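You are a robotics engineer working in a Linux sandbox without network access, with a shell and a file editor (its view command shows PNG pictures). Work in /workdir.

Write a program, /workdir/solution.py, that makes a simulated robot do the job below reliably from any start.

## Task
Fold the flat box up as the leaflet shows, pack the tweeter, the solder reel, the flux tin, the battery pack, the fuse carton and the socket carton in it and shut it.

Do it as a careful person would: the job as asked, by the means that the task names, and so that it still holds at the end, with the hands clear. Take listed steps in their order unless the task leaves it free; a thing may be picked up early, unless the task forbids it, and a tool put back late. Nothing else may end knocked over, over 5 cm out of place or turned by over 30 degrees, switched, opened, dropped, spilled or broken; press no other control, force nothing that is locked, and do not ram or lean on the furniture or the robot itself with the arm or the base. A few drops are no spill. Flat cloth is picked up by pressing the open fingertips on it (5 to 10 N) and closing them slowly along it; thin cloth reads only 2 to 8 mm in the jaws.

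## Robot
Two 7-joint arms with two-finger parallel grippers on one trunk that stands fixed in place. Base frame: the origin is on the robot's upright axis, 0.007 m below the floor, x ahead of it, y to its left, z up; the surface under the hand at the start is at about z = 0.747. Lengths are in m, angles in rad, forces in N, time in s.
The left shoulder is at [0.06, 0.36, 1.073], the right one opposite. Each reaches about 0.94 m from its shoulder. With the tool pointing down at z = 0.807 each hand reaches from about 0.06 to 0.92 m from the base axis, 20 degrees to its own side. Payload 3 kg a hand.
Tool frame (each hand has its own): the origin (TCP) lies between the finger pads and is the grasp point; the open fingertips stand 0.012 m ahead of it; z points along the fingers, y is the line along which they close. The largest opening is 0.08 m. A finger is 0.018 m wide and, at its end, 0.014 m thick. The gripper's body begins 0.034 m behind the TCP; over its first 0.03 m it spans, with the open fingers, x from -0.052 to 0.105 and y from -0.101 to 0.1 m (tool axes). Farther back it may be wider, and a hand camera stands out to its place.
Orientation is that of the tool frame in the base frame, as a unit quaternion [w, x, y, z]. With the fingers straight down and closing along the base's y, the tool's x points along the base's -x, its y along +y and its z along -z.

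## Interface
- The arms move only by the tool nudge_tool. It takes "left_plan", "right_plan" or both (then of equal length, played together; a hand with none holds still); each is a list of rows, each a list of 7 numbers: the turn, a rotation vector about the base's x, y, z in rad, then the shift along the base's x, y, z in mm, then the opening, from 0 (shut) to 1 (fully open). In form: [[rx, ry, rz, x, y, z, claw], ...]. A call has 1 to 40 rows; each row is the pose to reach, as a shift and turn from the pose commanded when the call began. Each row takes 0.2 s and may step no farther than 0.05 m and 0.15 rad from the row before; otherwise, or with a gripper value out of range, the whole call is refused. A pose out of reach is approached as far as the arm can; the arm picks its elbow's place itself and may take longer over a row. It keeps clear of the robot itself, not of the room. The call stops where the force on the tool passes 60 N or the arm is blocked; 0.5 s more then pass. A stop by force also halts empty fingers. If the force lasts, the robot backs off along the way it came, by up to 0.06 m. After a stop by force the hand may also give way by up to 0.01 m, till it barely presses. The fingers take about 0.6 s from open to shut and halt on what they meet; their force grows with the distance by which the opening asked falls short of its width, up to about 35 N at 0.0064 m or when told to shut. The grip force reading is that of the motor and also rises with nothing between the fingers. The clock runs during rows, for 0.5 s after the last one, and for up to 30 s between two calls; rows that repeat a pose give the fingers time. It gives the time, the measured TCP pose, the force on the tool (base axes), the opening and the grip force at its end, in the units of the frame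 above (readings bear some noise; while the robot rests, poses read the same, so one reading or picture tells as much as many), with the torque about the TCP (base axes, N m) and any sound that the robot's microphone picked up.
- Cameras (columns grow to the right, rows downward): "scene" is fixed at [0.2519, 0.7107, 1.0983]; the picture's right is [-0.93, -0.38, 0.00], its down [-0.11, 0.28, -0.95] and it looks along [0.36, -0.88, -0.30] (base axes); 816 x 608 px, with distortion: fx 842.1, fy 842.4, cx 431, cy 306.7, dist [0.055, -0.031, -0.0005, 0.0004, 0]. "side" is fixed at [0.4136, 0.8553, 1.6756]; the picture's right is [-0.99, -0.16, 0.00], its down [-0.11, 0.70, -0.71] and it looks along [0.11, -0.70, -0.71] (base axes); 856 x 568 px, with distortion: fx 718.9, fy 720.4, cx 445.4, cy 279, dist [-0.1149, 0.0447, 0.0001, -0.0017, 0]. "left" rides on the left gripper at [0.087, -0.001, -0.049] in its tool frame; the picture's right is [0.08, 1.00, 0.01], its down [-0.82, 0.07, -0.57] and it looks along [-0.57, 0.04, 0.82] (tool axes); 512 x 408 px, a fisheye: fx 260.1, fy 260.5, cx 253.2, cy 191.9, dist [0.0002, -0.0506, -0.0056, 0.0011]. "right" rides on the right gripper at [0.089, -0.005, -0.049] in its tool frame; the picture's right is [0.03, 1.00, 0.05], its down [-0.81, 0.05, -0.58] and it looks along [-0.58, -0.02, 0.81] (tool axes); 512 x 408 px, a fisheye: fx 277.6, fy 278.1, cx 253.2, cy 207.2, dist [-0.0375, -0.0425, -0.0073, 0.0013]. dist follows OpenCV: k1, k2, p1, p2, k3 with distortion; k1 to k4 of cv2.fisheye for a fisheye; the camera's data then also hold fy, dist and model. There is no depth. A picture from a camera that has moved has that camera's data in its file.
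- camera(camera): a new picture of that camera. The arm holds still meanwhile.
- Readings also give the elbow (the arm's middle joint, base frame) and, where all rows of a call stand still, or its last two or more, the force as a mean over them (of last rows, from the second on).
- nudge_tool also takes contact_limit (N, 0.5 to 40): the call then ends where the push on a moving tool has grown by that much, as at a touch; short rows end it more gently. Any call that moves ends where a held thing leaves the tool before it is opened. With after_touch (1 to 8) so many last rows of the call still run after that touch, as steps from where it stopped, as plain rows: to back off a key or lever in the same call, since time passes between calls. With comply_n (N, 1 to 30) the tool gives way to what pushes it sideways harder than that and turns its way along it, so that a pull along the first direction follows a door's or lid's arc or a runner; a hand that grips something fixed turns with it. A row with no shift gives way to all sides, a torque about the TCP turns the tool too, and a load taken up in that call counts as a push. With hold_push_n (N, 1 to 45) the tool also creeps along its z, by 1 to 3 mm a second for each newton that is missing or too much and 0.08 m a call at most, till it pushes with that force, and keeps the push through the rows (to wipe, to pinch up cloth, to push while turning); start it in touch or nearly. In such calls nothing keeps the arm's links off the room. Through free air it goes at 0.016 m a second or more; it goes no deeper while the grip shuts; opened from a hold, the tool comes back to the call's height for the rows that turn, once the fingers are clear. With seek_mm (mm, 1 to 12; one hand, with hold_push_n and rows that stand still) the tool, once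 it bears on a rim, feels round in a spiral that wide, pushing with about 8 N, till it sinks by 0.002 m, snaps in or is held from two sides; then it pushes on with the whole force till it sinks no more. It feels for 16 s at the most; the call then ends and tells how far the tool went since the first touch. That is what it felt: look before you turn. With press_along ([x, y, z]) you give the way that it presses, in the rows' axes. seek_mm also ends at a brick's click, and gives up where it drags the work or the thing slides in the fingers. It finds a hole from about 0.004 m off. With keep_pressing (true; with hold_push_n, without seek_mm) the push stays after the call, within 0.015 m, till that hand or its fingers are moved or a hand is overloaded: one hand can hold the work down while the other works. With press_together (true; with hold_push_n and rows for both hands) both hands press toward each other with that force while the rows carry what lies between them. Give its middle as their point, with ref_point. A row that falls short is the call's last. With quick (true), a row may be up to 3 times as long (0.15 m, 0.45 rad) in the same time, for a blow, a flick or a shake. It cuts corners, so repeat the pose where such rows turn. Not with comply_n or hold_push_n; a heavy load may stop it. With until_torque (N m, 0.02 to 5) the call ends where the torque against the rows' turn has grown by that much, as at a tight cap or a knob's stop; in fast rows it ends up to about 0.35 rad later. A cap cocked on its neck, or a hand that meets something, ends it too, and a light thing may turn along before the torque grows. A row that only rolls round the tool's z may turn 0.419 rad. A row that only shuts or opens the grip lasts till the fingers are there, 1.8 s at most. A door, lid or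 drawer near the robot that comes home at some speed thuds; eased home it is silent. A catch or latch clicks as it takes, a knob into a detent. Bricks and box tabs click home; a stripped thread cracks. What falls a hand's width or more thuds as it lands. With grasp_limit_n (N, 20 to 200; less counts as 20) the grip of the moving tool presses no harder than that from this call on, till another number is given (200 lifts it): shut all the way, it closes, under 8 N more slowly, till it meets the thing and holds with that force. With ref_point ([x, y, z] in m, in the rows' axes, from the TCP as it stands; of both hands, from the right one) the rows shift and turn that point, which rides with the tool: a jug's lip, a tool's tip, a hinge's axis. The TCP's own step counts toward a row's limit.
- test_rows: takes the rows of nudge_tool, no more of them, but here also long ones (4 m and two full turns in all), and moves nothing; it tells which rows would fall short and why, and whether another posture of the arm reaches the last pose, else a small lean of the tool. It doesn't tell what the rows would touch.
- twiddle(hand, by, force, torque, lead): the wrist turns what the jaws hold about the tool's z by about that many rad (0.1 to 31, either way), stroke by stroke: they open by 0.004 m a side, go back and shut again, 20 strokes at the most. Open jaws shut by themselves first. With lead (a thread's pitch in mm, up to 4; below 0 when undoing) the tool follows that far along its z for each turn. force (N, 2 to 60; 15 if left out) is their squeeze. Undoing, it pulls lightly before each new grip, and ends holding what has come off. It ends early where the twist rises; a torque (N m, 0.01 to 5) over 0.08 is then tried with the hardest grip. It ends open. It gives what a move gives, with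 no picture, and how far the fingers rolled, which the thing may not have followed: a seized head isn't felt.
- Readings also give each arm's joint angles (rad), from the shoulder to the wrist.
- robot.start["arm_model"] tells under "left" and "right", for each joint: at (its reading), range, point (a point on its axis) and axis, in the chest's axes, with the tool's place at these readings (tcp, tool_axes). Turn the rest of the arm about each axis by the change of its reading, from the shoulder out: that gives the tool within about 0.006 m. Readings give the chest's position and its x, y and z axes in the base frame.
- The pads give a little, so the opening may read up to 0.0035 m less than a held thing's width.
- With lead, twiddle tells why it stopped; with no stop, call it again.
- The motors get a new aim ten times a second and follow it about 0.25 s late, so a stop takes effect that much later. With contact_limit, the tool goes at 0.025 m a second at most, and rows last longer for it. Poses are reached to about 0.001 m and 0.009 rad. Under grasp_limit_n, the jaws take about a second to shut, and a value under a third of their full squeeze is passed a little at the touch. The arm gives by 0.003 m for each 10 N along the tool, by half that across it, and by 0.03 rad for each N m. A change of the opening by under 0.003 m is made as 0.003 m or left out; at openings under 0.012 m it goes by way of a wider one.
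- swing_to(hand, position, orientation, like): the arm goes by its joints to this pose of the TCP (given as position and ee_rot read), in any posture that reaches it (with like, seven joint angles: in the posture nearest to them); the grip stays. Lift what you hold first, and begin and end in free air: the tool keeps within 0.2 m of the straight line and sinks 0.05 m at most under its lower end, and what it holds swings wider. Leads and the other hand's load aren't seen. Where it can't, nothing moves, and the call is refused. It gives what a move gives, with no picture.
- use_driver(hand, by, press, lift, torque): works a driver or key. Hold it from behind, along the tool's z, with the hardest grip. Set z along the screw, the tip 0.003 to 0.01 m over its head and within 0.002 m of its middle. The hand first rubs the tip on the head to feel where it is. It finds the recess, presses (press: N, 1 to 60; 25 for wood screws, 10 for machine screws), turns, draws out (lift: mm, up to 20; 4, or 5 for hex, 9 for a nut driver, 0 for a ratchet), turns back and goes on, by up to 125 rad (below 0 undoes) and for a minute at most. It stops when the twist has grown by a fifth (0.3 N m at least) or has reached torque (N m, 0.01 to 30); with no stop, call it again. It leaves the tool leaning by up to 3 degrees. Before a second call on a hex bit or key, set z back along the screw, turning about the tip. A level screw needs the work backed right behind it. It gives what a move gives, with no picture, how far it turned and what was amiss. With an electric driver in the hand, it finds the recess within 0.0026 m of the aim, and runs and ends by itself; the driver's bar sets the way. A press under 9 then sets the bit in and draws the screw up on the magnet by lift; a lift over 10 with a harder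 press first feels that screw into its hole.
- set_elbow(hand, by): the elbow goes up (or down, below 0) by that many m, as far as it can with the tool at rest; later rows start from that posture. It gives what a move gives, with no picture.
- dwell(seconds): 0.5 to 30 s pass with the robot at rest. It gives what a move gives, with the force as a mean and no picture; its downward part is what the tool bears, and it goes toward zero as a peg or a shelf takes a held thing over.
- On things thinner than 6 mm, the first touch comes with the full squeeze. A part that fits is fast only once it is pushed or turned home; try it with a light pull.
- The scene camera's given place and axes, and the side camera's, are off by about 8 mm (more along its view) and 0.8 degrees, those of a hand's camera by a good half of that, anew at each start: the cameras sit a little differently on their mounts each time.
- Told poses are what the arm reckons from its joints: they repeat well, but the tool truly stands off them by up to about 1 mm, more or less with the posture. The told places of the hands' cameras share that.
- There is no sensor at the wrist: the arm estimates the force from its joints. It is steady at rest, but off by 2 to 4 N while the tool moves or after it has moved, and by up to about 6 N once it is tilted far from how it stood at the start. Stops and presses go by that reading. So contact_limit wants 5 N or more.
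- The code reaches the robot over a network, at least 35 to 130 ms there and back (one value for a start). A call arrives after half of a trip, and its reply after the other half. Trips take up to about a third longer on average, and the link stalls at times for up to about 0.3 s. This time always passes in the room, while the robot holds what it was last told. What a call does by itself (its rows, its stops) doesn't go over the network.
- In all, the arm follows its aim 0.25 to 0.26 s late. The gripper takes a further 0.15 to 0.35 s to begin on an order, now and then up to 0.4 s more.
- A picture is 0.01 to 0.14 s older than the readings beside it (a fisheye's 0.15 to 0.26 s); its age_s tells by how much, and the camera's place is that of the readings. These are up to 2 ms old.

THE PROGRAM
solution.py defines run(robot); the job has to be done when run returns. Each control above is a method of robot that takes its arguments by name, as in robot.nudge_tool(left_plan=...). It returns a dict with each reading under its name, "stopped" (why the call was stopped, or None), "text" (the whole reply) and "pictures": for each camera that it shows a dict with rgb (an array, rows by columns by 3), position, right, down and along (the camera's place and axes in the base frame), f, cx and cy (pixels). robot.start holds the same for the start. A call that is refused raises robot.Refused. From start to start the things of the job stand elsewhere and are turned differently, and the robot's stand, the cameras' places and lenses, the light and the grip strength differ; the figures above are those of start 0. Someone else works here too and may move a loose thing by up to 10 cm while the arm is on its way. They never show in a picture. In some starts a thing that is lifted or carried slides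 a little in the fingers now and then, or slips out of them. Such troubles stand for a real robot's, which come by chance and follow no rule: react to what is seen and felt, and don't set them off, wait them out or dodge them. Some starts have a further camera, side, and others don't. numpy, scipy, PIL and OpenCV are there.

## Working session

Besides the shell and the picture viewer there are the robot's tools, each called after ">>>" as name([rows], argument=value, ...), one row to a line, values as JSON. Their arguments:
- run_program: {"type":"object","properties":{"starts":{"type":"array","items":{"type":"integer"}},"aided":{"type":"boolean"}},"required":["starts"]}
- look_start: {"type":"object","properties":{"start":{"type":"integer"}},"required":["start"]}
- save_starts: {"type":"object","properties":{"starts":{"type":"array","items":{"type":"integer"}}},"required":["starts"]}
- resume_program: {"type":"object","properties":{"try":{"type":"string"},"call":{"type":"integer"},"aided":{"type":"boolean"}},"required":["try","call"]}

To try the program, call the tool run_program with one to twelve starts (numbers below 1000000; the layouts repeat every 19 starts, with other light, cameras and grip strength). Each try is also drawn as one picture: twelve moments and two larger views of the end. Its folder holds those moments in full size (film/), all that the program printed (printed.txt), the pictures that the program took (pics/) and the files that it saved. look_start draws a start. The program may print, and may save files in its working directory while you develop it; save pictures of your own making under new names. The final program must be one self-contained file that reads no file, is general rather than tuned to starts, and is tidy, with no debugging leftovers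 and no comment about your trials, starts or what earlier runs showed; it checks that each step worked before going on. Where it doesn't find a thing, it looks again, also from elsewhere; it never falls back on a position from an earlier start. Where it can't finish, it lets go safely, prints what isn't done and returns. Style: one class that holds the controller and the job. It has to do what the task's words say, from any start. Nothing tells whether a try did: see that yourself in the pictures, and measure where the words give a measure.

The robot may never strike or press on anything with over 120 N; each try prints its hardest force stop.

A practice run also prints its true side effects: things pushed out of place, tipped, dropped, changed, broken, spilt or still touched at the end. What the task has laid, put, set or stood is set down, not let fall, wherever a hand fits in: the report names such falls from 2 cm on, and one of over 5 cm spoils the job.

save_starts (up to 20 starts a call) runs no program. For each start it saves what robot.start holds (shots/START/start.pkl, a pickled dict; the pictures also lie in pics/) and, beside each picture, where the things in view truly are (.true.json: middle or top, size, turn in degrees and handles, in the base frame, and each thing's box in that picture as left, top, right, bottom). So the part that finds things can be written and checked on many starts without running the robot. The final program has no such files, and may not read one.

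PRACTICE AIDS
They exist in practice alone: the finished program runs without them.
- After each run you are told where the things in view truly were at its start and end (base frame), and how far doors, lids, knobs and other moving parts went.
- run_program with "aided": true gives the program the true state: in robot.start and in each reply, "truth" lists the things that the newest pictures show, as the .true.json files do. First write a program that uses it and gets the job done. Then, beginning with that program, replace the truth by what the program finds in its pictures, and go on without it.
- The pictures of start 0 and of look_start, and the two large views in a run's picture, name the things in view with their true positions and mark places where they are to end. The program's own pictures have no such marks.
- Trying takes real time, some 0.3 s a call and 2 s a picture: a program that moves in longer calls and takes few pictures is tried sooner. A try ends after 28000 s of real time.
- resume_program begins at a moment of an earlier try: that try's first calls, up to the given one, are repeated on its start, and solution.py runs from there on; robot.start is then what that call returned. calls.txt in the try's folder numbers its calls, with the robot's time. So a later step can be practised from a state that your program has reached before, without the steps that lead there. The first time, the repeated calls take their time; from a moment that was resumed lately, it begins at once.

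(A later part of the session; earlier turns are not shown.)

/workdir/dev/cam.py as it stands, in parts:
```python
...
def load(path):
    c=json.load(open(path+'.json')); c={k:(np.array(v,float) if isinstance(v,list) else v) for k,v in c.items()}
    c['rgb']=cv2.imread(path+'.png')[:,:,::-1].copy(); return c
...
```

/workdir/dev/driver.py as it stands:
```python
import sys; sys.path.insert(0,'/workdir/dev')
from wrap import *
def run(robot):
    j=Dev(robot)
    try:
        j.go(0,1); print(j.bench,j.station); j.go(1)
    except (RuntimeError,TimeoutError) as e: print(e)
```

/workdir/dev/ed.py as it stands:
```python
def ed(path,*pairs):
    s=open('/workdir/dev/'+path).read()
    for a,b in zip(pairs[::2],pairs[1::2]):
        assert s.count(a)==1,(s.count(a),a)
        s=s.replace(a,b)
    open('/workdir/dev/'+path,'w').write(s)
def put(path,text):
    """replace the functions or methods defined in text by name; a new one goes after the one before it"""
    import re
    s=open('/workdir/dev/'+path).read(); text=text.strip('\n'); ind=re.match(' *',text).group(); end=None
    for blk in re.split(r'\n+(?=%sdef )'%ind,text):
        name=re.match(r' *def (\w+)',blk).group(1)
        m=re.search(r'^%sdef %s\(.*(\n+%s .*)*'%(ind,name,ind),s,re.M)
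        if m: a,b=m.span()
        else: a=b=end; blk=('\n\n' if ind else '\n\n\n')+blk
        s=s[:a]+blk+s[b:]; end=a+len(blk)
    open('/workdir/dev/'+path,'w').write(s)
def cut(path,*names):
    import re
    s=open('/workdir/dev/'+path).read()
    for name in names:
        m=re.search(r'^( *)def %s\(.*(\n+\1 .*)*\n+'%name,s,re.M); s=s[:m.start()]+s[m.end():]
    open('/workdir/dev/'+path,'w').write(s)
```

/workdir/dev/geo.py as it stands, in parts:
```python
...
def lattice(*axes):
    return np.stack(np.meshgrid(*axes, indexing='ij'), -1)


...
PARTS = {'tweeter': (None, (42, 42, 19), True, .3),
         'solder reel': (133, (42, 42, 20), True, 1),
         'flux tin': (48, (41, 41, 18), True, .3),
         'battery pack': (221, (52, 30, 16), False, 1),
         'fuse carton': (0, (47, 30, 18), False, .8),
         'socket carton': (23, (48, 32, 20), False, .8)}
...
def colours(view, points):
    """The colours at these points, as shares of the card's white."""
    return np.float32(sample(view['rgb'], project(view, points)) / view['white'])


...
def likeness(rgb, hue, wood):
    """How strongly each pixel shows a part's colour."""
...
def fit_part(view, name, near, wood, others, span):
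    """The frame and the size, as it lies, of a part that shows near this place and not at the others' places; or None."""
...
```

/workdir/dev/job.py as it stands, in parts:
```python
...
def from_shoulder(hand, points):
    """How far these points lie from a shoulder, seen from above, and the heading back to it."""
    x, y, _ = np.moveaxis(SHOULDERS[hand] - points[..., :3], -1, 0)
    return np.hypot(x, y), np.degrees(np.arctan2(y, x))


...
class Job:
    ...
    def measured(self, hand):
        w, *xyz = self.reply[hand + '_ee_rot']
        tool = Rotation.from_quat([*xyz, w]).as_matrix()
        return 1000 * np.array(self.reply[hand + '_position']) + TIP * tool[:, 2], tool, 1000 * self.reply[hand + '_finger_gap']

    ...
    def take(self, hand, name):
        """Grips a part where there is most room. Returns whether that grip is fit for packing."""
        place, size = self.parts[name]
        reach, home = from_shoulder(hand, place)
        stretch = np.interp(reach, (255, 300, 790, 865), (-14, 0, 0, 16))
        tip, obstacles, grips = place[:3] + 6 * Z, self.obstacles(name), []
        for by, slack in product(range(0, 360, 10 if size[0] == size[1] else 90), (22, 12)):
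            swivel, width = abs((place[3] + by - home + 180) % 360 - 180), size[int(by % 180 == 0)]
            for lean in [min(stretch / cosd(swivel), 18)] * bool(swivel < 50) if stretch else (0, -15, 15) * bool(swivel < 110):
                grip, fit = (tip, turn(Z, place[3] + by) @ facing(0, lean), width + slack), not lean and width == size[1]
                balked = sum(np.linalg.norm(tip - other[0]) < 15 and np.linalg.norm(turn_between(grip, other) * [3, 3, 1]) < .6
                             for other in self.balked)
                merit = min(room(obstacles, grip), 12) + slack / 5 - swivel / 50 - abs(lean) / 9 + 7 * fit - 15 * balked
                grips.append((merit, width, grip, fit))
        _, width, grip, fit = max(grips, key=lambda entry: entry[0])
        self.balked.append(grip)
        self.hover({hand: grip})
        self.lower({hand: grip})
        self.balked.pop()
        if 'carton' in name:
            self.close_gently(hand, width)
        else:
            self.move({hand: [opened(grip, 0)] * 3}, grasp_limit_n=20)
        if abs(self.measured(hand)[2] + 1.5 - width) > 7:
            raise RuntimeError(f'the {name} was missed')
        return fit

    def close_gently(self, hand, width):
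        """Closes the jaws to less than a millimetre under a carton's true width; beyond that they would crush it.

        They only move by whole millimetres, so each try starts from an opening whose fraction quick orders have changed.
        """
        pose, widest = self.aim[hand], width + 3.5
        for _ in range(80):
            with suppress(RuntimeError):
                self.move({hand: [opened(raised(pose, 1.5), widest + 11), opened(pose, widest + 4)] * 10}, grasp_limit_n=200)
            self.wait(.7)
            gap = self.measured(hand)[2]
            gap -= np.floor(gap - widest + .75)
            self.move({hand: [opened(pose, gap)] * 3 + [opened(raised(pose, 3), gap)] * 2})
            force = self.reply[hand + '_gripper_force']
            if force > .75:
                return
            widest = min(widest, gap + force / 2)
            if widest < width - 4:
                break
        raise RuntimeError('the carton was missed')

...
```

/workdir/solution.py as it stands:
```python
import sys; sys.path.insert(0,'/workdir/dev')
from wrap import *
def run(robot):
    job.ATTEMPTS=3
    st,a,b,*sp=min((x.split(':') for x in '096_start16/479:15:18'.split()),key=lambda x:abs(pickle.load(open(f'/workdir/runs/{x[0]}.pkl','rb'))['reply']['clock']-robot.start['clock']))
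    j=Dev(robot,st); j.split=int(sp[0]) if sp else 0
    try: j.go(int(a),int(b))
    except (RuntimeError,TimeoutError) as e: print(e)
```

View /workdir/dev/a.png

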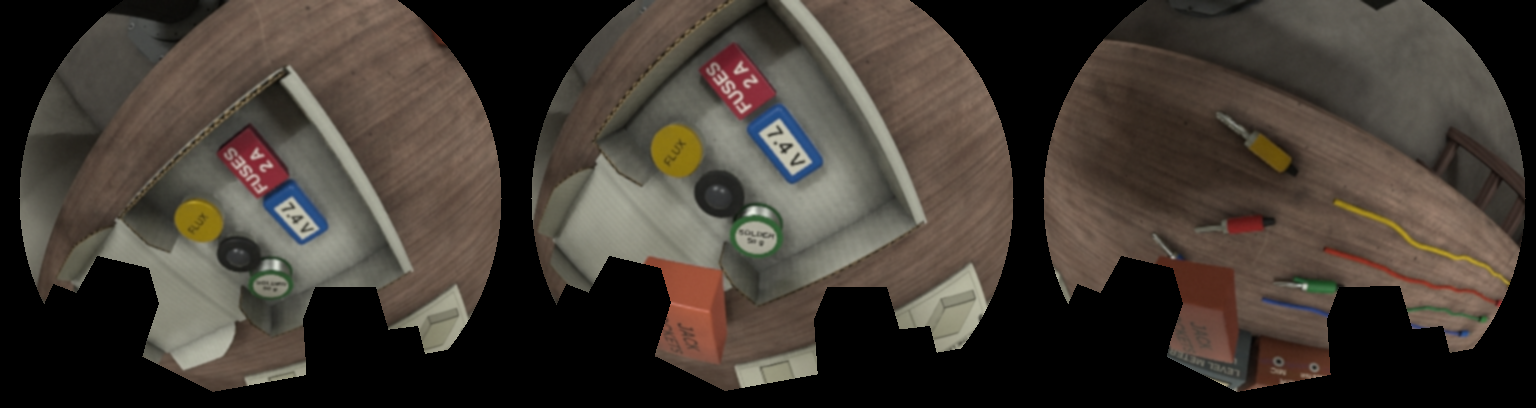

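```bash
cd /workdir/dev; cat > fp.py <<'E'
# fp.py name run/cN ...: likeness and fits of a close-up
import sys,pickle,warnings,os; warnings.simplefilter('ignore')
from job import *
ims=[]
for a in sys.argv[2:]:
    r,n=a.split('/'); n=int(n)
    while not os.path.exists(f'../runs/{r}/c{n}.pkl'): n+=1
    D=pickle.load(open(f'../runs/{r}/c{n}.pkl','rb')); v={**D['views'][0]}; v['rgb']=np.float32(v['rgb'])
    name=[k for k in PARTS if sys.argv[1] in k][0]; near=D['parts'][name][0]; t=D['T'][name]
    print(n,fit_part(v,name,near,D['wood'],[],135),t['centre'],t['size'],t['yaw'])
    top=colours(v,lattice(*[np.arange(-60,60)]*2,[0])[:,:,0]+near[:3]+10*Z); like=likeness(top,PARTS[name][0],D['wood'])
    ims.append(np.vstack([np.nan_to_num(top)[...,::-1]*230,np.dstack([like/like.max()*255]*3)]))
cv2.imwrite('a.png',cv2.resize(np.hstack(ims).clip(0,255),None,fx=2,fy=2))
E
python fp.py socket 103_start16/628 103_start16/704
```

```text
629 (array([408.77651844, 272.85995091, 740.90046277, 260.        ]), array([48.944605  , 20.39358542, 32.62973666])) [0.407, 0.272, 0.75] [0.047, 0.031, 0.02] -101.0
706 (array([657.07927206, 227.66685422, 740.9235831 , 180.        ]), array([45.64989667, 30.43326445, 19.02079028])) [0.655, 0.228, 0.75] [0.047, 0.031, 0.02] 0.0[ WARN:0@0.261] global loadsave.cpp:1063 imwrite_ Unsupported depth image for selected encoder is fallbacked to CV_8U.
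```

View /workdir/dev/a.png

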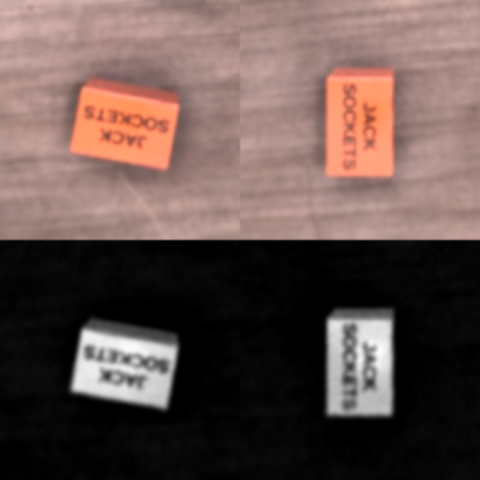

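```bash
cd /workdir/dev; python - <<'E'
from ed import *
ed('job.py','''            swivel, width = abs((place[3] + by - home + 180) % 360 - 180), size[int(by % 180 == 0)]
''','''            swivel, width = abs((place[3] + by - home + 180) % 360 - 180), size[0] if by % 180 else breadth
''','''        place, size = self.parts[name]
        reach, home = from_shoulder(hand, place)
''','''        place, size = self.parts[name]
        breadth = np.median(size)  # a part on its side is hard to tell from one that lies flat
        reach, home = from_shoulder(hand, place)
''','not lean and width == size[1]','not lean and width <= breadth',
'''        if abs(self.measured(hand)[2] + 1.5 - width) > 7:''','''        if not min(size) - 8 < self.measured(hand)[2] < width + 6:''',
'''        for _ in range(80):
            with suppress''','''        for _ in range(150):
            with suppress''','''            if widest < width - 4:''','''            if widest < 15:''')
E
cp driver.py ../solution.py
```

```text
(no output)
```

>>> run_program(starts=[0,2,5,7,9,10,11,3], aided=true)

```text
start 0: the program ran to its end; ended at 1350 s after 682 calls; force stops 0; side effects: none; picture: runs/104_start0/film.png
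truly, at the start (base frame, m): flat box middle [0.524, 0.015, 0.748], turned 165.0 degrees; tweeter middle [0.661, -0.309, 0.758], turned 138.0 degrees; flat box inside top [0.524, 0.013, 0.75], turned 165.0 degrees; solder reel middle [0.635, 0.259, 0.757], turned -100.0 degrees; flux tin middle [0.458, 0.216, 0.756], turned -141.0 degrees; battery pack middle [0.785, 0.122, 0.755], turned -19.0 degrees; fuse carton middle [0.508, -0.397, 0.755], turned 33.0 degrees; socket carton middle [0.581, -0.432, 0.757], turned 171.0 degrees; flat box lid flap middle [0.447, -0.273, 0.748], turned to 0.0 degrees (shut 90.0, open 0.0); flat box left lid wing middle [0.577, -0.213, 0.748], turned to 0.0 degrees (shut 90.0, open 0.0); flat box lid middle [0.472, -0.182, 0.748], turned to -0.0 degrees (shut 90.0, open 0.0); flat box back wall middle [0.497, -0.086, 0.748], turned to -0.0 degrees (shut 90.0, open 0.0); flat box left back ear middle [0.612, -0.116, 0.748], turned to 0.0 degrees (shut 90.0, open 0.0); flat box right lid wing middle [0.366, -0.156, 0.748], turned to 0.0 degrees (shut 90.0, open 0.0); flat box right back ear middle [0.383, -0.055, 0.748], turned to 0.0 degrees (shut 90.0, open 0.0); flat box inner wall middle [0.565, 0.165, 0.748], turned to 0.0 degrees (shut 90.0, open 0.0)
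truly, at the end (base frame, m): flat box middle [0.563, 0.027, 0.748], turned -177.0 degrees; tweeter middle [0.563, -0.015, 0.761], turned 140.0 degrees; flat box inside top [0.563, 0.025, 0.75], turned -177.0 degrees; solder reel middle [0.612, -0.009, 0.76], turned -123.0 degrees; flux tin middle [0.514, -0.014, 0.759], turned -87.0 degrees; battery pack middle [0.562, 0.05, 0.758], turned 3.0 degrees; fuse carton middle [0.502, 0.047, 0.758], turned 2.0 degrees; socket carton middle [0.62, 0.053, 0.76], turned -178.0 degrees; flat box wall top middle [0.558, 0.105, 0.793], turned to 87.5 degrees (shut 90.0, open 0.0); flat box front wall middle [0.558, 0.109, 0.771], turned to 89.3 degrees (shut 90.0, open 0.0); flat box inner wall middle [0.559, 0.102, 0.772], turned to 91.5 degrees (shut 90.0, open 0.0); flat box lid flap middle [0.559, 0.097, 0.772], turned to 94.7 degrees (shut 90.0, open 0.0); flat box right front ear middle [0.49, 0.102, 0.771], turned to 89.6 degrees (shut 90.0, open 0.0); flat box left front ear middle [0.627, 0.109, 0.771], turned to 89.6 degrees (shut 90.0, open 0.0); flat box lid middle [0.563, 0.023, 0.791], turned to 90.8 degrees (shut 90.0, open 0.0); flat box right lid wing middle [0.47, 0.02, 0.774], turned to 87.5 degrees (shut 90.0, open 0.0)
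truly, parts that move: flat box lid flap turns from 90 (shut) to 0 (open) degrees: 0 at the start, 0 to 161 on the way, 94.7 at the end; flat box left lid wing turns from 90 (shut) to 0 (open) degrees: 0 at the start, 0 to 107.6 on the way, 87.5 at the end; flat box lid turns from 90 (shut) to 0 (open) degrees: -0 at the start, -0 to 90.8 on the way, 90.8 at the end; flat box back wall turns from 90 (shut) to 0 (open) degrees: -0 at the start, -0 to 90.5 on the way, 90.5 at the end; flat box left back ear turns from 90 (shut) to 0 (open) degrees: 0 at the start, -16.3 to 157.3 on the way, 90 at the end; flat box right lid wing turns from 90 (shut) to 0 (open) degrees: 0 at the start, 0 to 108.3 on the way, 87.5 at the end; flat box right back ear turns from 90 (shut) to 0 (open) degrees: 0 at the start, -23.6 to 158.5 on the way, 91.6 at the end; flat box inner wall turns from 90 (shut) to 0 (open) degrees: 0 at the start, 0 to 109 on the way, 91.5 at the end
[ 357.4 -620.   746.7  178. ] [492.1  30.  746.7 178. ]

start 2: the program ran to its end; ended at 1475 s after 752 calls; force stops 0; side effects: none; picture: runs/104_start2/film.png
truly, at the start (base frame, m): flat box middle [0.519, -0.024, 0.74], turned -169.0 degrees; tweeter middle [0.42, 0.284, 0.749], turned -144.0 degrees; flat box inside top [0.519, -0.025, 0.741], turned -169.0 degrees; solder reel middle [0.726, 0.275, 0.748], turned -28.0 degrees; flux tin middle [0.607, 0.236, 0.747], turned -136.0 degrees; battery pack middle [0.564, -0.469, 0.746], turned -157.0 degrees; fuse carton middle [0.742, -0.351, 0.747], turned 104.0 degrees; socket carton middle [0.7, -0.451, 0.748], turned 147.0 degrees; flat box left front ear middle [0.616, 0.103, 0.74], turned to -0.0 degrees (shut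 90.0, open 0.0); flat box inner wall middle [0.49, 0.129, 0.74], turned to 0.0 degrees (shut 90.0, open 0.0); flat box wall top middle [0.495, 0.104, 0.74], turned to -0.0 degrees (shut 90.0, open 0.0); flat box front wall middle [0.5, 0.079, 0.74], turned to -0.0 degrees (shut 90.0, open 0.0); blue jack plug middle [0.61, 0.456, 0.745], turned 156.0 degrees; flat box right lid wing middle [0.45, -0.247, 0.74], turned to 0.0 degrees (shut 90.0, open 0.0); flat box lid middle [0.557, -0.224, 0.74], turned to 0.0 degrees (shut 90.0, open 0.0); flat box left side middle [0.636, -0.002, 0.74], turned to 0.0 degrees (shut 90.0, open 0.0)
truly, at the end (base frame, m): flat box middle [0.573, 0.091, 0.74], turned -165.0 degrees; tweeter middle [0.612, 0.055, 0.752], turned -118.0 degrees; flat box inside top [0.573, 0.089, 0.741], turned -165.0 degrees; solder reel middle [0.65, 0.071, 0.751], turned -34.0 degrees; flux tin middle [0.558, 0.039, 0.75], turned -69.0 degrees; battery pack middle [0.568, 0.111, 0.749], turned -165.0 degrees; fuse carton middle [0.509, 0.092, 0.75], turned -163.0 degrees; socket carton middle [0.626, 0.129, 0.751], turned -166.0 degrees; flat box wall top middle [0.552, 0.167, 0.785], turned to 87.6 degrees (shut 90.0, open 0.0); flat box inner wall middle [0.553, 0.163, 0.763], turned to 91.5 degrees (shut 90.0, open 0.0); flat box front wall middle [0.552, 0.17, 0.762], turned to 89.4 degrees (shut 90.0, open 0.0); flat box lid middle [0.574, 0.087, 0.782], turned to 91.6 degrees (shut 90.0, open 0.0); flat box lid flap middle [0.555, 0.158, 0.76], turned to 95.1 degrees (shut 90.0, open 0.0); flat box right front ear middle [0.487, 0.149, 0.762], turned to 89.6 degrees (shut 90.0, open 0.0); flat box left front ear middle [0.618, 0.184, 0.762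], turned to 89.6 degrees (shut 90.0, open 0.0); flat box right lid wing middle [0.484, 0.064, 0.764], turned to 87.6 degrees (shut 90.0, open 0.0)
truly, parts that move: flat box left front ear turns from 90 (shut) to 0 (open) degrees: -0 at the start, -16 to 139.6 on the way, 89.6 at the end; flat box inner wall turns from 90 (shut) to 0 (open) degrees: 0 at the start, 0 to 109 on the way, 91.5 at the end; flat box wall top turns from 90 (shut) to 0 (open) degrees: -0 at the start, -0 to 98.4 on the way, 87.6 at the end; flat box front wall turns from 90 (shut) to 0 (open) degrees: -0 at the start, -0 to 93.5 on the way, 89.4 at the end; flat box right lid wing turns from 90 (shut) to 0 (open) degrees: 0 at the start, 0 to 115.2 on the way, 87.6 at the end; flat box lid turns from 90 (shut) to 0 (open) degrees: 0 at the start, 0 to 91.6 on the way, 91.6 at the end; flat box left side turns from 90 (shut) to 0 (open) degrees: 0 at the start, 0 to 143.7 on the way, 89.6 at the end; flat box lid flap turns from 90 (shut) to 0 (open) degrees: 0 at the start, 0 to 162.1 on the way, 95.1 at the end
[ 412.  -598.9  738.2  182. ] [502.   30.  738.2 182. ]

start 5: the program ran to its end; ended at 1703 s after 841 calls; force stops 0; side effects: none; picture: runs/104_start5/film.png
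truly, at the start (base frame, m): flat box middle [0.532, 0.061, 0.736], turned -176.0 degrees; tweeter middle [0.587, 0.359, 0.745], turned 160.0 degrees; flat box inside top [0.532, 0.059, 0.738], turned -176.0 degrees; solder reel middle [0.679, -0.215, 0.745], turned 140.0 degrees; flux tin middle [0.504, 0.292, 0.744], turned -41.0 degrees; battery pack middle [0.394, -0.275, 0.742], turned -67.0 degrees; fuse carton middle [0.61, 0.291, 0.744], turned -178.0 degrees; socket carton middle [0.552, -0.312, 0.744], turned 127.0 degrees; flat box lid flap middle [0.553, -0.236, 0.736], turned to 0.0 degrees (shut 90.0, open 0.0); flat box left lid wing middle [0.655, -0.137, 0.736], turned to 0.0 degrees (shut 90.0, open 0.0); flat box lid middle [0.546, -0.142, 0.736], turned to 0.0 degrees (shut 90.0, open 0.0); flat box left back ear middle [0.658, -0.034, 0.736], turned to 0.0 degrees (shut 90.0, open 0.0); flat box back wall middle [0.539, -0.043, 0.736], turned to -0.0 degrees (shut 90.0, open 0.0); flat box right lid wing middle [0.437, -0.152, 0.736], turned to 0.0 degrees (shut 90.0, open 0.0); flat box inner wall middle [0.521, 0.216, 0.736], turned to 0.0 degrees (shut 90.0, open 0.0); flat box wall top middle [0.523, 0.191, 0.736], turned to -0.0 degrees (shut 90.0, open 0.0)
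truly, at the end (base frame, m): flat box middle [0.534, 0.028, 0.736], turned -171.0 degrees; tweeter middle [0.539, -0.014, 0.748], turned 169.0 degrees; flat box inside top [0.534, 0.027, 0.738], turned -171.0 degrees; solder reel middle [0.586, -0.002, 0.748], turned 103.0 degrees; flux tin middle [0.49, -0.023, 0.747], turned 13.0 degrees; battery pack middle [0.53, 0.049, 0.745], turned 9.0 degrees; fuse carton middle [0.47, 0.04, 0.747], turned -171.0 degrees; socket carton middle [0.587, 0.059, 0.747], turned -171.0 degrees; flat box wall top middle [0.521, 0.106, 0.781], turned to 87.1 degrees (shut 90.0, open 0.0); flat box front wall middle [0.52, 0.109, 0.759], turned to 89.3 degrees (shut 90.0, open 0.0); flat box inner wall middle [0.521, 0.102, 0.759], turned to 91.9 degrees (shut 90.0, open 0.0); flat box lid flap middle [0.522, 0.097, 0.758], turned to 94.1 degrees (shut 90.0, open 0.0); flat box right front ear middle [0.454, 0.095, 0.759], turned to 89.6 degrees (shut 90.0, open 0.0); flat box left front ear middle [0.588, 0.117, 0.759], turned to 89.6 degrees (shut 90.0, open 0.0); flat box lid middle [0.534, 0.024, 0.779], turned to 91.3 degrees (shut 90.0, open 0.0); flat box right lid wing middle [0.442, 0.011, 0.761], turned to 87.5 degrees (shut 90.0, open 0.0)
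truly, parts that move: flat box lid flap turns from 90 (shut) to 0 (open) degrees: 0 at the start, 0 to 159.9 on the way, 94.1 at the end; flat box left lid wing turns from 90 (shut) to 0 (open) degrees: 0 at the start, 0 to 103.6 on the way, 87.5 at the end; flat box lid turns from 90 (shut) to 0 (open) degrees: 0 at the start, 0 to 91.3 on the way, 91.3 at the end; flat box left back ear turns from 90 (shut) to 0 (open) degrees: 0 at the start, -14.4 to 157.9 on the way, 91.3 at the end; flat box back wall turns from 90 (shut) to 0 (open) degrees: -0 at the start, -0 to 90.6 on the way, 90.6 at the end; flat box right lid wing turns from 90 (shut) to 0 (open) degrees: 0 at the start, 0 to 111.9 on the way, 87.5 at the end; flat box inner wall turns from 90 (shut) to 0 (open) degrees: 0 at the start, 0 to 109 on the way, 91.9 at the end; flat box wall top turns from 90 (shut) to 0 (open) degrees: -0 at the start, -0 to 99 on the way, 87.1 at the end
[ 307. -520.  735.  180.] [419.  30. 735. 180.]
Carrying the solder reel: stopped in row 6 (right hand): the force on the tool changed by as much as was asked; the commanded pose now lies on the row's line, as far along as the tool got
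Carrying the battery pack: stopped in row 12 (right hand): the arm was blocked (forearm on something outside); the commanded pose is now the measured one
Carrying the battery pack: stopped in row 3 (right hand): the arm was blocked; the commanded pose is now the measured one
Carrying the battery pack: stopped in row 10 (right hand): the arm was blocked (forearm on something outside); the commanded pose is now the measured one
Carrying the battery pack: stopped in row 6 (right hand): the force on the tool changed by as much as was asked; the commanded pose now lies on the row's line, as far along as the tool got
Carrying the battery pack: stopped in row 12 (right hand): the arm was blocked (forearm on something outside); the commanded pose is now the measured one
Carrying the battery pack: stopped in row 6 (right hand): the force on the tool changed by as much as was asked; the commanded pose now lies on the row's line, as far along as the tool got

start 7: the program ran to its end; ended at 1960 s after 912 calls; force stops 0; side effects: none; picture: runs/104_start7/film.png
truly, at the start (base frame, m): flat box middle [0.509, 0.093, 0.742], turned 161.0 degrees; tweeter middle [0.615, 0.296, 0.752], turned 128.0 degrees; flat box inside top [0.509, 0.092, 0.744], turned 161.0 degrees; solder reel middle [0.612, -0.34, 0.751], turned 142.0 degrees; flux tin middle [0.407, 0.281, 0.749], turned -135.0 degrees; battery pack middle [0.527, -0.405, 0.749], turned 36.0 degrees; fuse carton middle [0.494, -0.336, 0.75], turned -43.0 degrees; socket carton middle [0.591, 0.402, 0.751], turned -24.0 degrees; flat box left lid wing middle [0.544, -0.138, 0.742], turned to 0.0 degrees (shut 90.0, open 0.0); flat box inner wall middle [0.56, 0.24, 0.742], turned to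 0.0 degrees (shut 90.0, open 0.0); flat box wall top middle [0.552, 0.216, 0.742], turned to -0.0 degrees (shut 90.0, open 0.0); flat box front wall middle [0.544, 0.192, 0.742], turned to -0.0 degrees (shut 90.0, open 0.0); flat box lid middle [0.442, -0.099, 0.742], turned to -0.0 degrees (shut 90.0, open 0.0); flat box lid flap middle [0.411, -0.188, 0.742], turned to 0.0 degrees (shut 90.0, open 0.0); flat box left back ear middle [0.587, -0.044, 0.742], turned to 0.0 degrees (shut 90.0, open 0.0); flat box left front ear middle [0.657, 0.155, 0.742], turned to -0.0 degrees (shut 90.0, open 0.0)
truly, at the end (base frame, m): flat box middle [0.545, 0.026, 0.742], turned -174.0 degrees; tweeter middle [0.549, -0.016, 0.755], turned 148.0 degrees; solder reel middle [0.596, -0.006, 0.754], turned 113.0 degrees; flux tin middle [0.5, -0.019, 0.752], turned -84.0 degrees; battery pack middle [0.541, 0.049, 0.752], turned 6.0 degrees; fuse carton middle [0.481, 0.042, 0.753], turned 6.0 degrees; socket carton middle [0.602, 0.055, 0.754], turned 6.0 degrees; flat box wall top middle [0.536, 0.105, 0.787], turned to 86.5 degrees (shut 90.0, open 0.0); flat box front wall middle [0.536, 0.108, 0.765], turned to 89.4 degrees (shut 90.0, open 0.0); flat box inner wall middle [0.537, 0.101, 0.766], turned to 92.5 degrees (shut 90.0, open 0.0); flat box lid flap middle [0.537, 0.094, 0.764], turned to 94.7 degrees (shut 90.0, open 0.0); flat box right front ear middle [0.469, 0.097, 0.765], turned to 89.6 degrees (shut 90.0, open 0.0); flat box left front ear middle [0.604, 0.112, 0.765], turned to 89.6 degrees (shut 90.0, open 0.0); flat box lid middle [0.545, 0.02, 0.785], turned to 93.8 degrees (shut 90.0, open 0.0); flat box right lid wing middle [0.453, 0.012, 0.767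], turned to 87.6 degrees (shut 90.0, open 0.0); flat box right side middle [0.449, 0.016, 0.765], turned to 89.8 degrees (shut 90.0, open 0.0)
truly, parts that move: flat box left lid wing turns from 90 (shut) to 0 (open) degrees: 0 at the start, 0 to 106 on the way, 87.6 at the end; flat box inner wall turns from 90 (shut) to 0 (open) degrees: 0 at the start, 0 to 109 on the way, 92.5 at the end; flat box wall top turns from 90 (shut) to 0 (open) degrees: -0 at the start, -0 to 98.2 on the way, 86.5 at the end; flat box front wall turns from 90 (shut) to 0 (open) degrees: -0 at the start, -0 to 93.4 on the way, 89.4 at the end; flat box lid turns from 90 (shut) to 0 (open) degrees: -0 at the start, -0 to 93.8 on the way, 93.8 at the end; flat box lid flap turns from 90 (shut) to 0 (open) degrees: 0 at the start, 0 to 160.9 on the way, 94.7 at the end; flat box left back ear turns from 90 (shut) to 0 (open) degrees: 0 at the start, -20.2 to 157.1 on the way, 89.5 at the end; flat box left front ear turns from 90 (shut) to 0 (open) degrees: -0 at the start, -19.9 to 137.7 on the way, 89.6 at the end
[ 356.5 -546.3  741.   181. ] [458.5  30.  741.  181. ]

start 9: the program ran to its end; ended at 1561 s after 804 calls; force stops 0; side effects: none; picture: runs/104_start9/film.png
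truly, at the start (base frame, m): flat box middle [0.527, 0.016, 0.74], turned -160.0 degrees; tweeter middle [0.583, 0.394, 0.749], turned 91.0 degrees; flat box inside top [0.528, 0.015, 0.741], turned -160.0 degrees; solder reel middle [0.446, 0.217, 0.747], turned -84.0 degrees; flux tin middle [0.429, -0.255, 0.748], turned -14.0 degrees; battery pack middle [0.397, 0.442, 0.746], turned -158.0 degrees; fuse carton middle [0.635, -0.397, 0.747], turned -1.0 degrees; socket carton middle [0.513, -0.426, 0.747], turned 159.0 degrees; flat box left front ear middle [0.603, 0.157, 0.74], turned to -0.0 degrees (shut 90.0, open 0.0); flat box inner wall middle [0.474, 0.162, 0.74], turned to 0.0 degrees (shut 90.0, open 0.0); flat box wall top middle [0.483, 0.139, 0.74], turned to -0.0 degrees (shut 90.0, open 0.0); flat box right lid wing middle [0.494, -0.215, 0.74], turned to 0.0 degrees (shut 90.0, open 0.0); flat box front wall middle [0.492, 0.114, 0.74], turned to -0.0 degrees (shut 90.0, open 0.0); flat box left side middle [0.639, 0.057, 0.74], turned to 0.0 degrees (shut 90.0, open 0.0); leaflet middle [0.83, 0.103, 0.871], turned -83.0 degrees; flat box right back ear middle [0.45, -0.122, 0.74], turned to 0.0 degrees (shut 90.0, open 0.0)
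truly, at the end (base frame, m): flat box middle [0.537, 0.04, 0.74], turned -169.0 degrees; tweeter middle [0.546, -0.004, 0.752], turned 102.0 degrees; solder reel middle [0.594, 0.011, 0.75], turned -79.0 degrees; flux tin middle [0.494, -0.013, 0.751], turned 17.0 degrees; battery pack middle [0.534, 0.06, 0.749], turned -169.0 degrees; fuse carton middle [0.475, 0.049, 0.75], turned 11.0 degrees; socket carton middle [0.593, 0.071, 0.75], turned 11.0 degrees; flat box wall top middle [0.522, 0.117, 0.785], turned to 87.2 degrees (shut 90.0, open 0.0); flat box front wall middle [0.522, 0.12, 0.762], turned to 89.3 degrees (shut 90.0, open 0.0); flat box inner wall middle [0.523, 0.113, 0.763], turned to 91.9 degrees (shut 90.0, open 0.0); flat box lid flap middle [0.524, 0.108, 0.761], turned to 94.6 degrees (shut 90.0, open 0.0); flat box right front ear middle [0.456, 0.104, 0.762], turned to 89.6 degrees (shut 90.0, open 0.0); flat box left front ear middle [0.589, 0.13, 0.762], turned to 89.6 degrees (shut 90.0, open 0.0); flat box lid middle [0.538, 0.035, 0.782], turned to 91.6 degrees (shut 90.0, open 0.0); flat box right lid wing middle [0.447, 0.02, 0.764], turned to 87.5 degrees (shut 90.0, open 0.0); flat box right side middle [0.442, 0.021, 0.762], turned to 89.3 degrees (shut 90.0, open 0.0)
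truly, parts that move: flat box left front ear turns from 90 (shut) to 0 (open) degrees: -0 at the start, -18.3 to 138.4 on the way, 89.6 at the end; flat box inner wall turns from 90 (shut) to 0 (open) degrees: 0 at the start, 0 to 109.4 on the way, 91.9 at the end; flat box wall top turns from 90 (shut) to 0 (open) degrees: -0 at the start, -0 to 98.9 on the way, 87.2 at the end; flat box right lid wing turns from 90 (shut) to 0 (open) degrees: 0 at the start, 0 to 113.9 on the way, 87.5 at the end; flat box front wall turns from 90 (shut) to 0 (open) degrees: -0 at the start, -0 to 93.2 on the way, 89.3 at the end; flat box left side turns from 90 (shut) to 0 (open) degrees: 0 at the start, 0 to 144.7 on the way, 89.4 at the end; flat box right back ear turns from 90 (shut) to 0 (open) degrees: 0 at the start, -13.5 to 156.3 on the way, 90.3 at the end; flat box lid flap turns from 90 (shut) to 0 (open) degrees: 0 at the start, 0 to 160.7 on the way, 94.6 at the end
[ 391.3 -537.6  738.4  183. ] [461.6  30.  738.4 183. ]

start 10: the program ran to its end; ended at 1348 s after 666 calls; force stops 0; side effects: none; picture: runs/104_start10/film.png
truly, at the start (base frame, m): flat box middle [0.612, -0.056, 0.748], turned 171.0 degrees; tweeter middle [0.634, 0.293, 0.757], turned 157.0 degrees; flat box inside top [0.612, -0.058, 0.749], turned 171.0 degrees; solder reel middle [0.556, 0.183, 0.757], turned -155.0 degrees; flux tin middle [0.719, 0.245, 0.755], turned 31.0 degrees; battery pack middle [0.444, -0.16, 0.755], turned 101.0 degrees; fuse carton middle [0.495, -0.457, 0.755], turned 29.0 degrees; socket carton middle [0.757, -0.432, 0.756], turned -124.0 degrees; flat box inner wall middle [0.636, 0.098, 0.748], turned to 0.0 degrees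 (shut 90.0, open 0.0); flat box wall top middle [0.632, 0.073, 0.748], turned to -0.0 degrees (shut 90.0, open 0.0); flat box front wall middle [0.628, 0.047, 0.748], turned to -0.0 degrees (shut 90.0, open 0.0); flat box lid middle [0.581, -0.257, 0.748], turned to 0.0 degrees (shut 90.0, open 0.0); flat box right lid wing middle [0.472, -0.243, 0.748], turned to 0.0 degrees (shut 90.0, open 0.0); flat box lid flap middle [0.566, -0.35, 0.748], turned to 0.0 degrees (shut 90.0, open 0.0); flat box right front ear middle [0.511, 0.068, 0.748], turned to -0.0 degrees (shut 90.0, open 0.0); flat box left front ear middle [0.746, 0.031, 0.748], turned to -0.0 degrees (shut 90.0, open 0.0)
truly, at the end (base frame, m): flat box middle [0.564, 0.023, 0.748], turned -176.0 degrees; tweeter middle [0.567, -0.021, 0.76], turned 171.0 degrees; flat box inside top [0.564, 0.021, 0.749], turned -176.0 degrees; solder reel middle [0.613, -0.014, 0.76], turned -162.0 degrees; flux tin middle [0.516, -0.023, 0.758], turned 40.0 degrees; battery pack middle [0.562, 0.043, 0.758], turned 3.0 degrees; fuse carton middle [0.501, 0.038, 0.758], turned 3.0 degrees; socket carton middle [0.622, 0.047, 0.759], turned -177.0 degrees; flat box wall top middle [0.559, 0.101, 0.793], turned to 86.4 degrees (shut 90.0, open 0.0); flat box front wall middle [0.558, 0.105, 0.771], turned to 89.4 degrees (shut 90.0, open 0.0); flat box inner wall middle [0.559, 0.098, 0.771], turned to 92.7 degrees (shut 90.0, open 0.0); flat box lid flap middle [0.559, 0.093, 0.77], turned to 94.4 degrees (shut 90.0, open 0.0); flat box right front ear middle [0.491, 0.097, 0.771], turned to 89.6 degrees (shut 90.0, open 0.0); flat box left front ear middle [0.627, 0.106, 0.771], turned to 89.6 degrees (shut 90.0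, open 0.0); flat box lid middle [0.564, 0.019, 0.791], turned to 91.1 degrees (shut 90.0, open 0.0); flat box right lid wing middle [0.471, 0.015, 0.773], turned to 87.5 degrees (shut 90.0, open 0.0)
truly, parts that move: flat box inner wall turns from 90 (shut) to 0 (open) degrees: 0 at the start, 0 to 109.1 on the way, 92.7 at the end; flat box wall top turns from 90 (shut) to 0 (open) degrees: -0 at the start, -0 to 98.9 on the way, 86.4 at the end; flat box front wall turns from 90 (shut) to 0 (open) degrees: -0 at the start, -0 to 94 on the way, 89.4 at the end; flat box lid turns from 90 (shut) to 0 (open) degrees: 0 at the start, -0.3 to 91.1 on the way, 91.1 at the end; flat box right lid wing turns from 90 (shut) to 0 (open) degrees: 0 at the start, 0 to 113 on the way, 87.5 at the end; flat box lid flap turns from 90 (shut) to 0 (open) degrees: 0 at the start, 0 to 160.1 on the way, 94.4 at the end; flat box right front ear turns from 90 (shut) to 0 (open) degrees: -0 at the start, -17.7 to 141.4 on the way, 89.6 at the end; flat box left front ear turns from 90 (shut) to 0 (open) degrees: -0 at the start, -17.1 to 139.1 on the way, 89.6 at the end
[ 380.5 -614.2  746.6  176. ] [513.5  30.  746.6 176. ]

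start 11: the program ran to its end; ended at 2513 s after 1139 calls; force stops 0; side effects: none; picture: runs/104_start11/film.png
truly, at the start (base frame, m): flat box middle [0.539, -0.021, 0.734], turned 167.0 degrees; tweeter middle [0.659, 0.204, 0.742], turned 11.0 degrees; flat box inside top [0.538, -0.023, 0.735], turned 167.0 degrees; solder reel middle [0.591, 0.192, 0.742], turned 102.0 degrees; flux tin middle [0.565, 0.262, 0.741], turned -35.0 degrees; battery pack middle [0.666, -0.239, 0.74], turned -119.0 degrees; fuse carton middle [0.346, -0.325, 0.741], turned -58.0 degrees; socket carton middle [0.595, -0.462, 0.742], turned -161.0 degrees; flat box left lid wing middle [0.6, -0.246, 0.734], turned to 0.0 degrees (shut 90.0, open 0.0); flat box lid middle [0.494, -0.219, 0.734], turned to 0.0 degrees (shut 90.0, open 0.0); flat box inner wall middle [0.573, 0.13, 0.734], turned to 0.0 degrees (shut 90.0, open 0.0); flat box wall top middle [0.568, 0.106, 0.734], turned to -0.0 degrees (shut 90.0, open 0.0); flat box front wall middle [0.562, 0.08, 0.734], turned to -0.0 degrees (shut 90.0, open 0.0); flat box lid flap middle [0.473, -0.312, 0.734], turned to 0.0 degrees (shut 90.0, open 0.0); flat box right front ear middle [0.446, 0.109, 0.734], turned to -0.0 degrees (shut 90.0, open 0.0); flat box back wall middle [0.516, -0.123, 0.734], turned to -0.0 degrees (shut 90.0, open 0.0)
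truly, at the end (base frame, m): flat box middle [0.514, 0.026, 0.734], turned -174.0 degrees; tweeter middle [0.519, -0.018, 0.745], turned 32.0 degrees; flat box inside top [0.514, 0.024, 0.735], turned -174.0 degrees; solder reel middle [0.567, -0.008, 0.745], turned 96.0 degrees; flux tin middle [0.469, -0.021, 0.744], turned 17.0 degrees; battery pack middle [0.512, 0.046, 0.743], turned -174.0 degrees; fuse carton middle [0.453, 0.042, 0.744], turned 6.0 degrees; socket carton middle [0.569, 0.054, 0.745], turned -174.0 degrees; flat box wall top middle [0.505, 0.104, 0.779], turned to 87.9 degrees (shut 90.0, open 0.0); flat box front wall middle [0.505, 0.107, 0.756], turned to 89.3 degrees (shut 90.0, open 0.0); flat box inner wall middle [0.505, 0.1, 0.757], turned to 91.2 degrees (shut 90.0, open 0.0); flat box lid flap middle [0.506, 0.095, 0.757], turned to 94.6 degrees (shut 90.0, open 0.0); flat box left front ear middle [0.573, 0.111, 0.757], turned to 89.6 degrees (shut 90.0, open 0.0); flat box right front ear middle [0.437, 0.096, 0.757], turned to 89.6 degrees (shut 90.0, open 0.0); flat box lid middle [0.514, 0.021, 0.777], turned to 90.9 degrees (shut 90.0, open 0.0); flat box left lid wing middle [0.606, 0.034, 0.759], turned to 87.5 degrees (shut 90.0, open 0.0)
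truly, parts that move: flat box left lid wing turns from 90 (shut) to 0 (open) degrees: 0 at the start, 0 to 105.7 on the way, 87.5 at the end; flat box lid turns from 90 (shut) to 0 (open) degrees: 0 at the start, 0 to 90.9 on the way, 90.9 at the end; flat box inner wall turns from 90 (shut) to 0 (open) degrees: 0 at the start, 0 to 109 on the way, 91.2 at the end; flat box wall top turns from 90 (shut) to 0 (open) degrees: -0 at the start, -0 to 98.7 on the way, 87.9 at the end; flat box front wall turns from 90 (shut) to 0 (open) degrees: -0 at the start, -0 to 93.8 on the way, 89.3 at the end; flat box lid flap turns from 90 (shut) to 0 (open) degrees: 0 at the start, 0 to 160.9 on the way, 94.6 at the end; flat box right front ear turns from 90 (shut) to 0 (open) degrees: -0 at the start, -19.8 to 140.7 on the way, 89.6 at the end; flat box back wall turns from 90 (shut) to 0 (open) degrees: -0 at the start, -0.1 to 90.5 on the way, 90.5 at the end
[ 274.7 -617.9  732.6  177. ] [420.6  30.  732.6 177. ]
Carrying the battery pack: stopped in row 1 (right hand): the held thing left the tool; the commanded pose is now the measured one
Carrying the flux tin: stopped in row 6 (left hand): the force on the tool changed by as much as was asked; the commanded pose now lies on the row's line, as far along as the tool got
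Setback in packing the fuse carton: the carton was missed

start 3: the program ran to its end; ended at 2326 s after 1113 calls; force stops 0; side effects: none; picture: runs/104_start3/film.png
truly, at the start (base frame, m): flat box middle [0.514, 0.082, 0.746], turned 175.0 degrees; tweeter middle [0.592, 0.393, 0.756], turned -35.0 degrees; flat box inside top [0.514, 0.08, 0.748], turned 175.0 degrees; solder reel middle [0.49, 0.442, 0.755], turned 116.0 degrees; flux tin middle [0.684, -0.208, 0.753], turned 71.0 degrees; battery pack middle [0.442, 0.356, 0.753], turned 163.0 degrees; fuse carton middle [0.537, -0.282, 0.754], turned 49.0 degrees; socket carton middle [0.517, -0.361, 0.755], turned 120.0 degrees; flat box left lid wing middle [0.605, -0.133, 0.746], turned to 0.0 degrees (shut 90.0, open 0.0); flat box lid flap middle [0.488, -0.215, 0.746], turned to 0.0 degrees (shut 90.0, open 0.0); flat box lid middle [0.496, -0.121, 0.746], turned to 0.0 degrees (shut 90.0, open 0.0); flat box inner wall middle [0.528, 0.237, 0.746], turned to 0.0 degrees (shut 90.0, open 0.0); flat box right front ear middle [0.405, 0.199, 0.746], turned to -0.0 degrees (shut 90.0, open 0.0); flat box wall top middle [0.526, 0.211, 0.746], turned to -0.0 degrees (shut 90.0, open 0.0); flat box left back ear middle [0.624, -0.032, 0.746], turned to 0.0 degrees (shut 90.0, open 0.0); flat box front wall middle [0.524, 0.186, 0.746], turned to -0.0 degrees (shut 90.0, open 0.0)
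truly, at the end (base frame, m): flat box middle [0.552, 0.034, 0.746], turned -166.0 degrees; tweeter middle [0.561, -0.01, 0.759], turned -42.0 degrees; flat box inside top [0.552, 0.032, 0.748], turned -166.0 degrees; solder reel middle [0.607, 0.007, 0.758], turned 80.0 degrees; flux tin middle [0.512, -0.021, 0.756], turned 111.0 degrees; battery pack middle [0.548, 0.055, 0.756], turned -166.0 degrees; fuse carton middle [0.487, 0.04, 0.757], turned 13.0 degrees; socket carton middle [0.602, 0.07, 0.758], turned -166.0 degrees; flat box wall top middle [0.533, 0.11, 0.792], turned to 87.4 degrees (shut 90.0, open 0.0); flat box front wall middle [0.532, 0.113, 0.769], turned to 89.3 degrees (shut 90.0, open 0.0); flat box inner wall middle [0.534, 0.106, 0.77], turned to 91.7 degrees (shut 90.0, open 0.0); flat box lid flap middle [0.534, 0.103, 0.77], turned to 90.2 degrees (shut 90.0, open 0.0); flat box right front ear middle [0.466, 0.093, 0.769], turned to 89.6 degrees (shut 90.0, open 0.0); flat box left front ear middle [0.599, 0.127, 0.769], turned to 89.6 degrees (shut 90.0, open 0.0); flat box lid middle [0.553, 0.029, 0.79], turned to 90.6 degrees (shut 90.0, open 0.0); flat box right lid wing middle [0.462, 0.009, 0.773], turned to 87.5 degrees (shut 90.0, open 0.0)
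truly, parts that move: flat box left lid wing turns from 90 (shut) to 0 (open) degrees: 0 at the start, 0 to 102.3 on the way, 87.5 at the end; flat box lid flap turns from 90 (shut) to 0 (open) degrees: 0 at the start, 0 to 153.9 on the way, 90.2 at the end; flat box lid turns from 90 (shut) to 0 (open) degrees: 0 at the start, 0 to 90.6 on the way, 90.6 at the end; flat box inner wall turns from 90 (shut) to 0 (open) degrees: 0 at the start, 0 to 109.3 on the way, 91.7 at the end; flat box right front ear turns from 90 (shut) to 0 (open) degrees: -0 at the start, -9.1 to 138.1 on the way, 89.6 at the end; flat box wall top turns from 90 (shut) to 0 (open) degrees: -0 at the start, -0 to 98.5 on the way, 87.4 at the end; flat box left back ear turns from 90 (shut) to 0 (open) degrees: 0 at the start, -18.4 to 159.7 on the way, 92 at the end; flat box front wall turns from 90 (shut) to 0 (open) degrees: -0 at the start, -0 to 93.4 on the way, 89.3 at the end
[ 372.2 -529.1  745.   184. ] [445.1  30.  745.  184. ]
Carrying the solder reel: stopped in row 6 (left hand): the force on the tool changed by as much as was asked; the commanded pose now lies on the row's line, as far along as the tool got
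```

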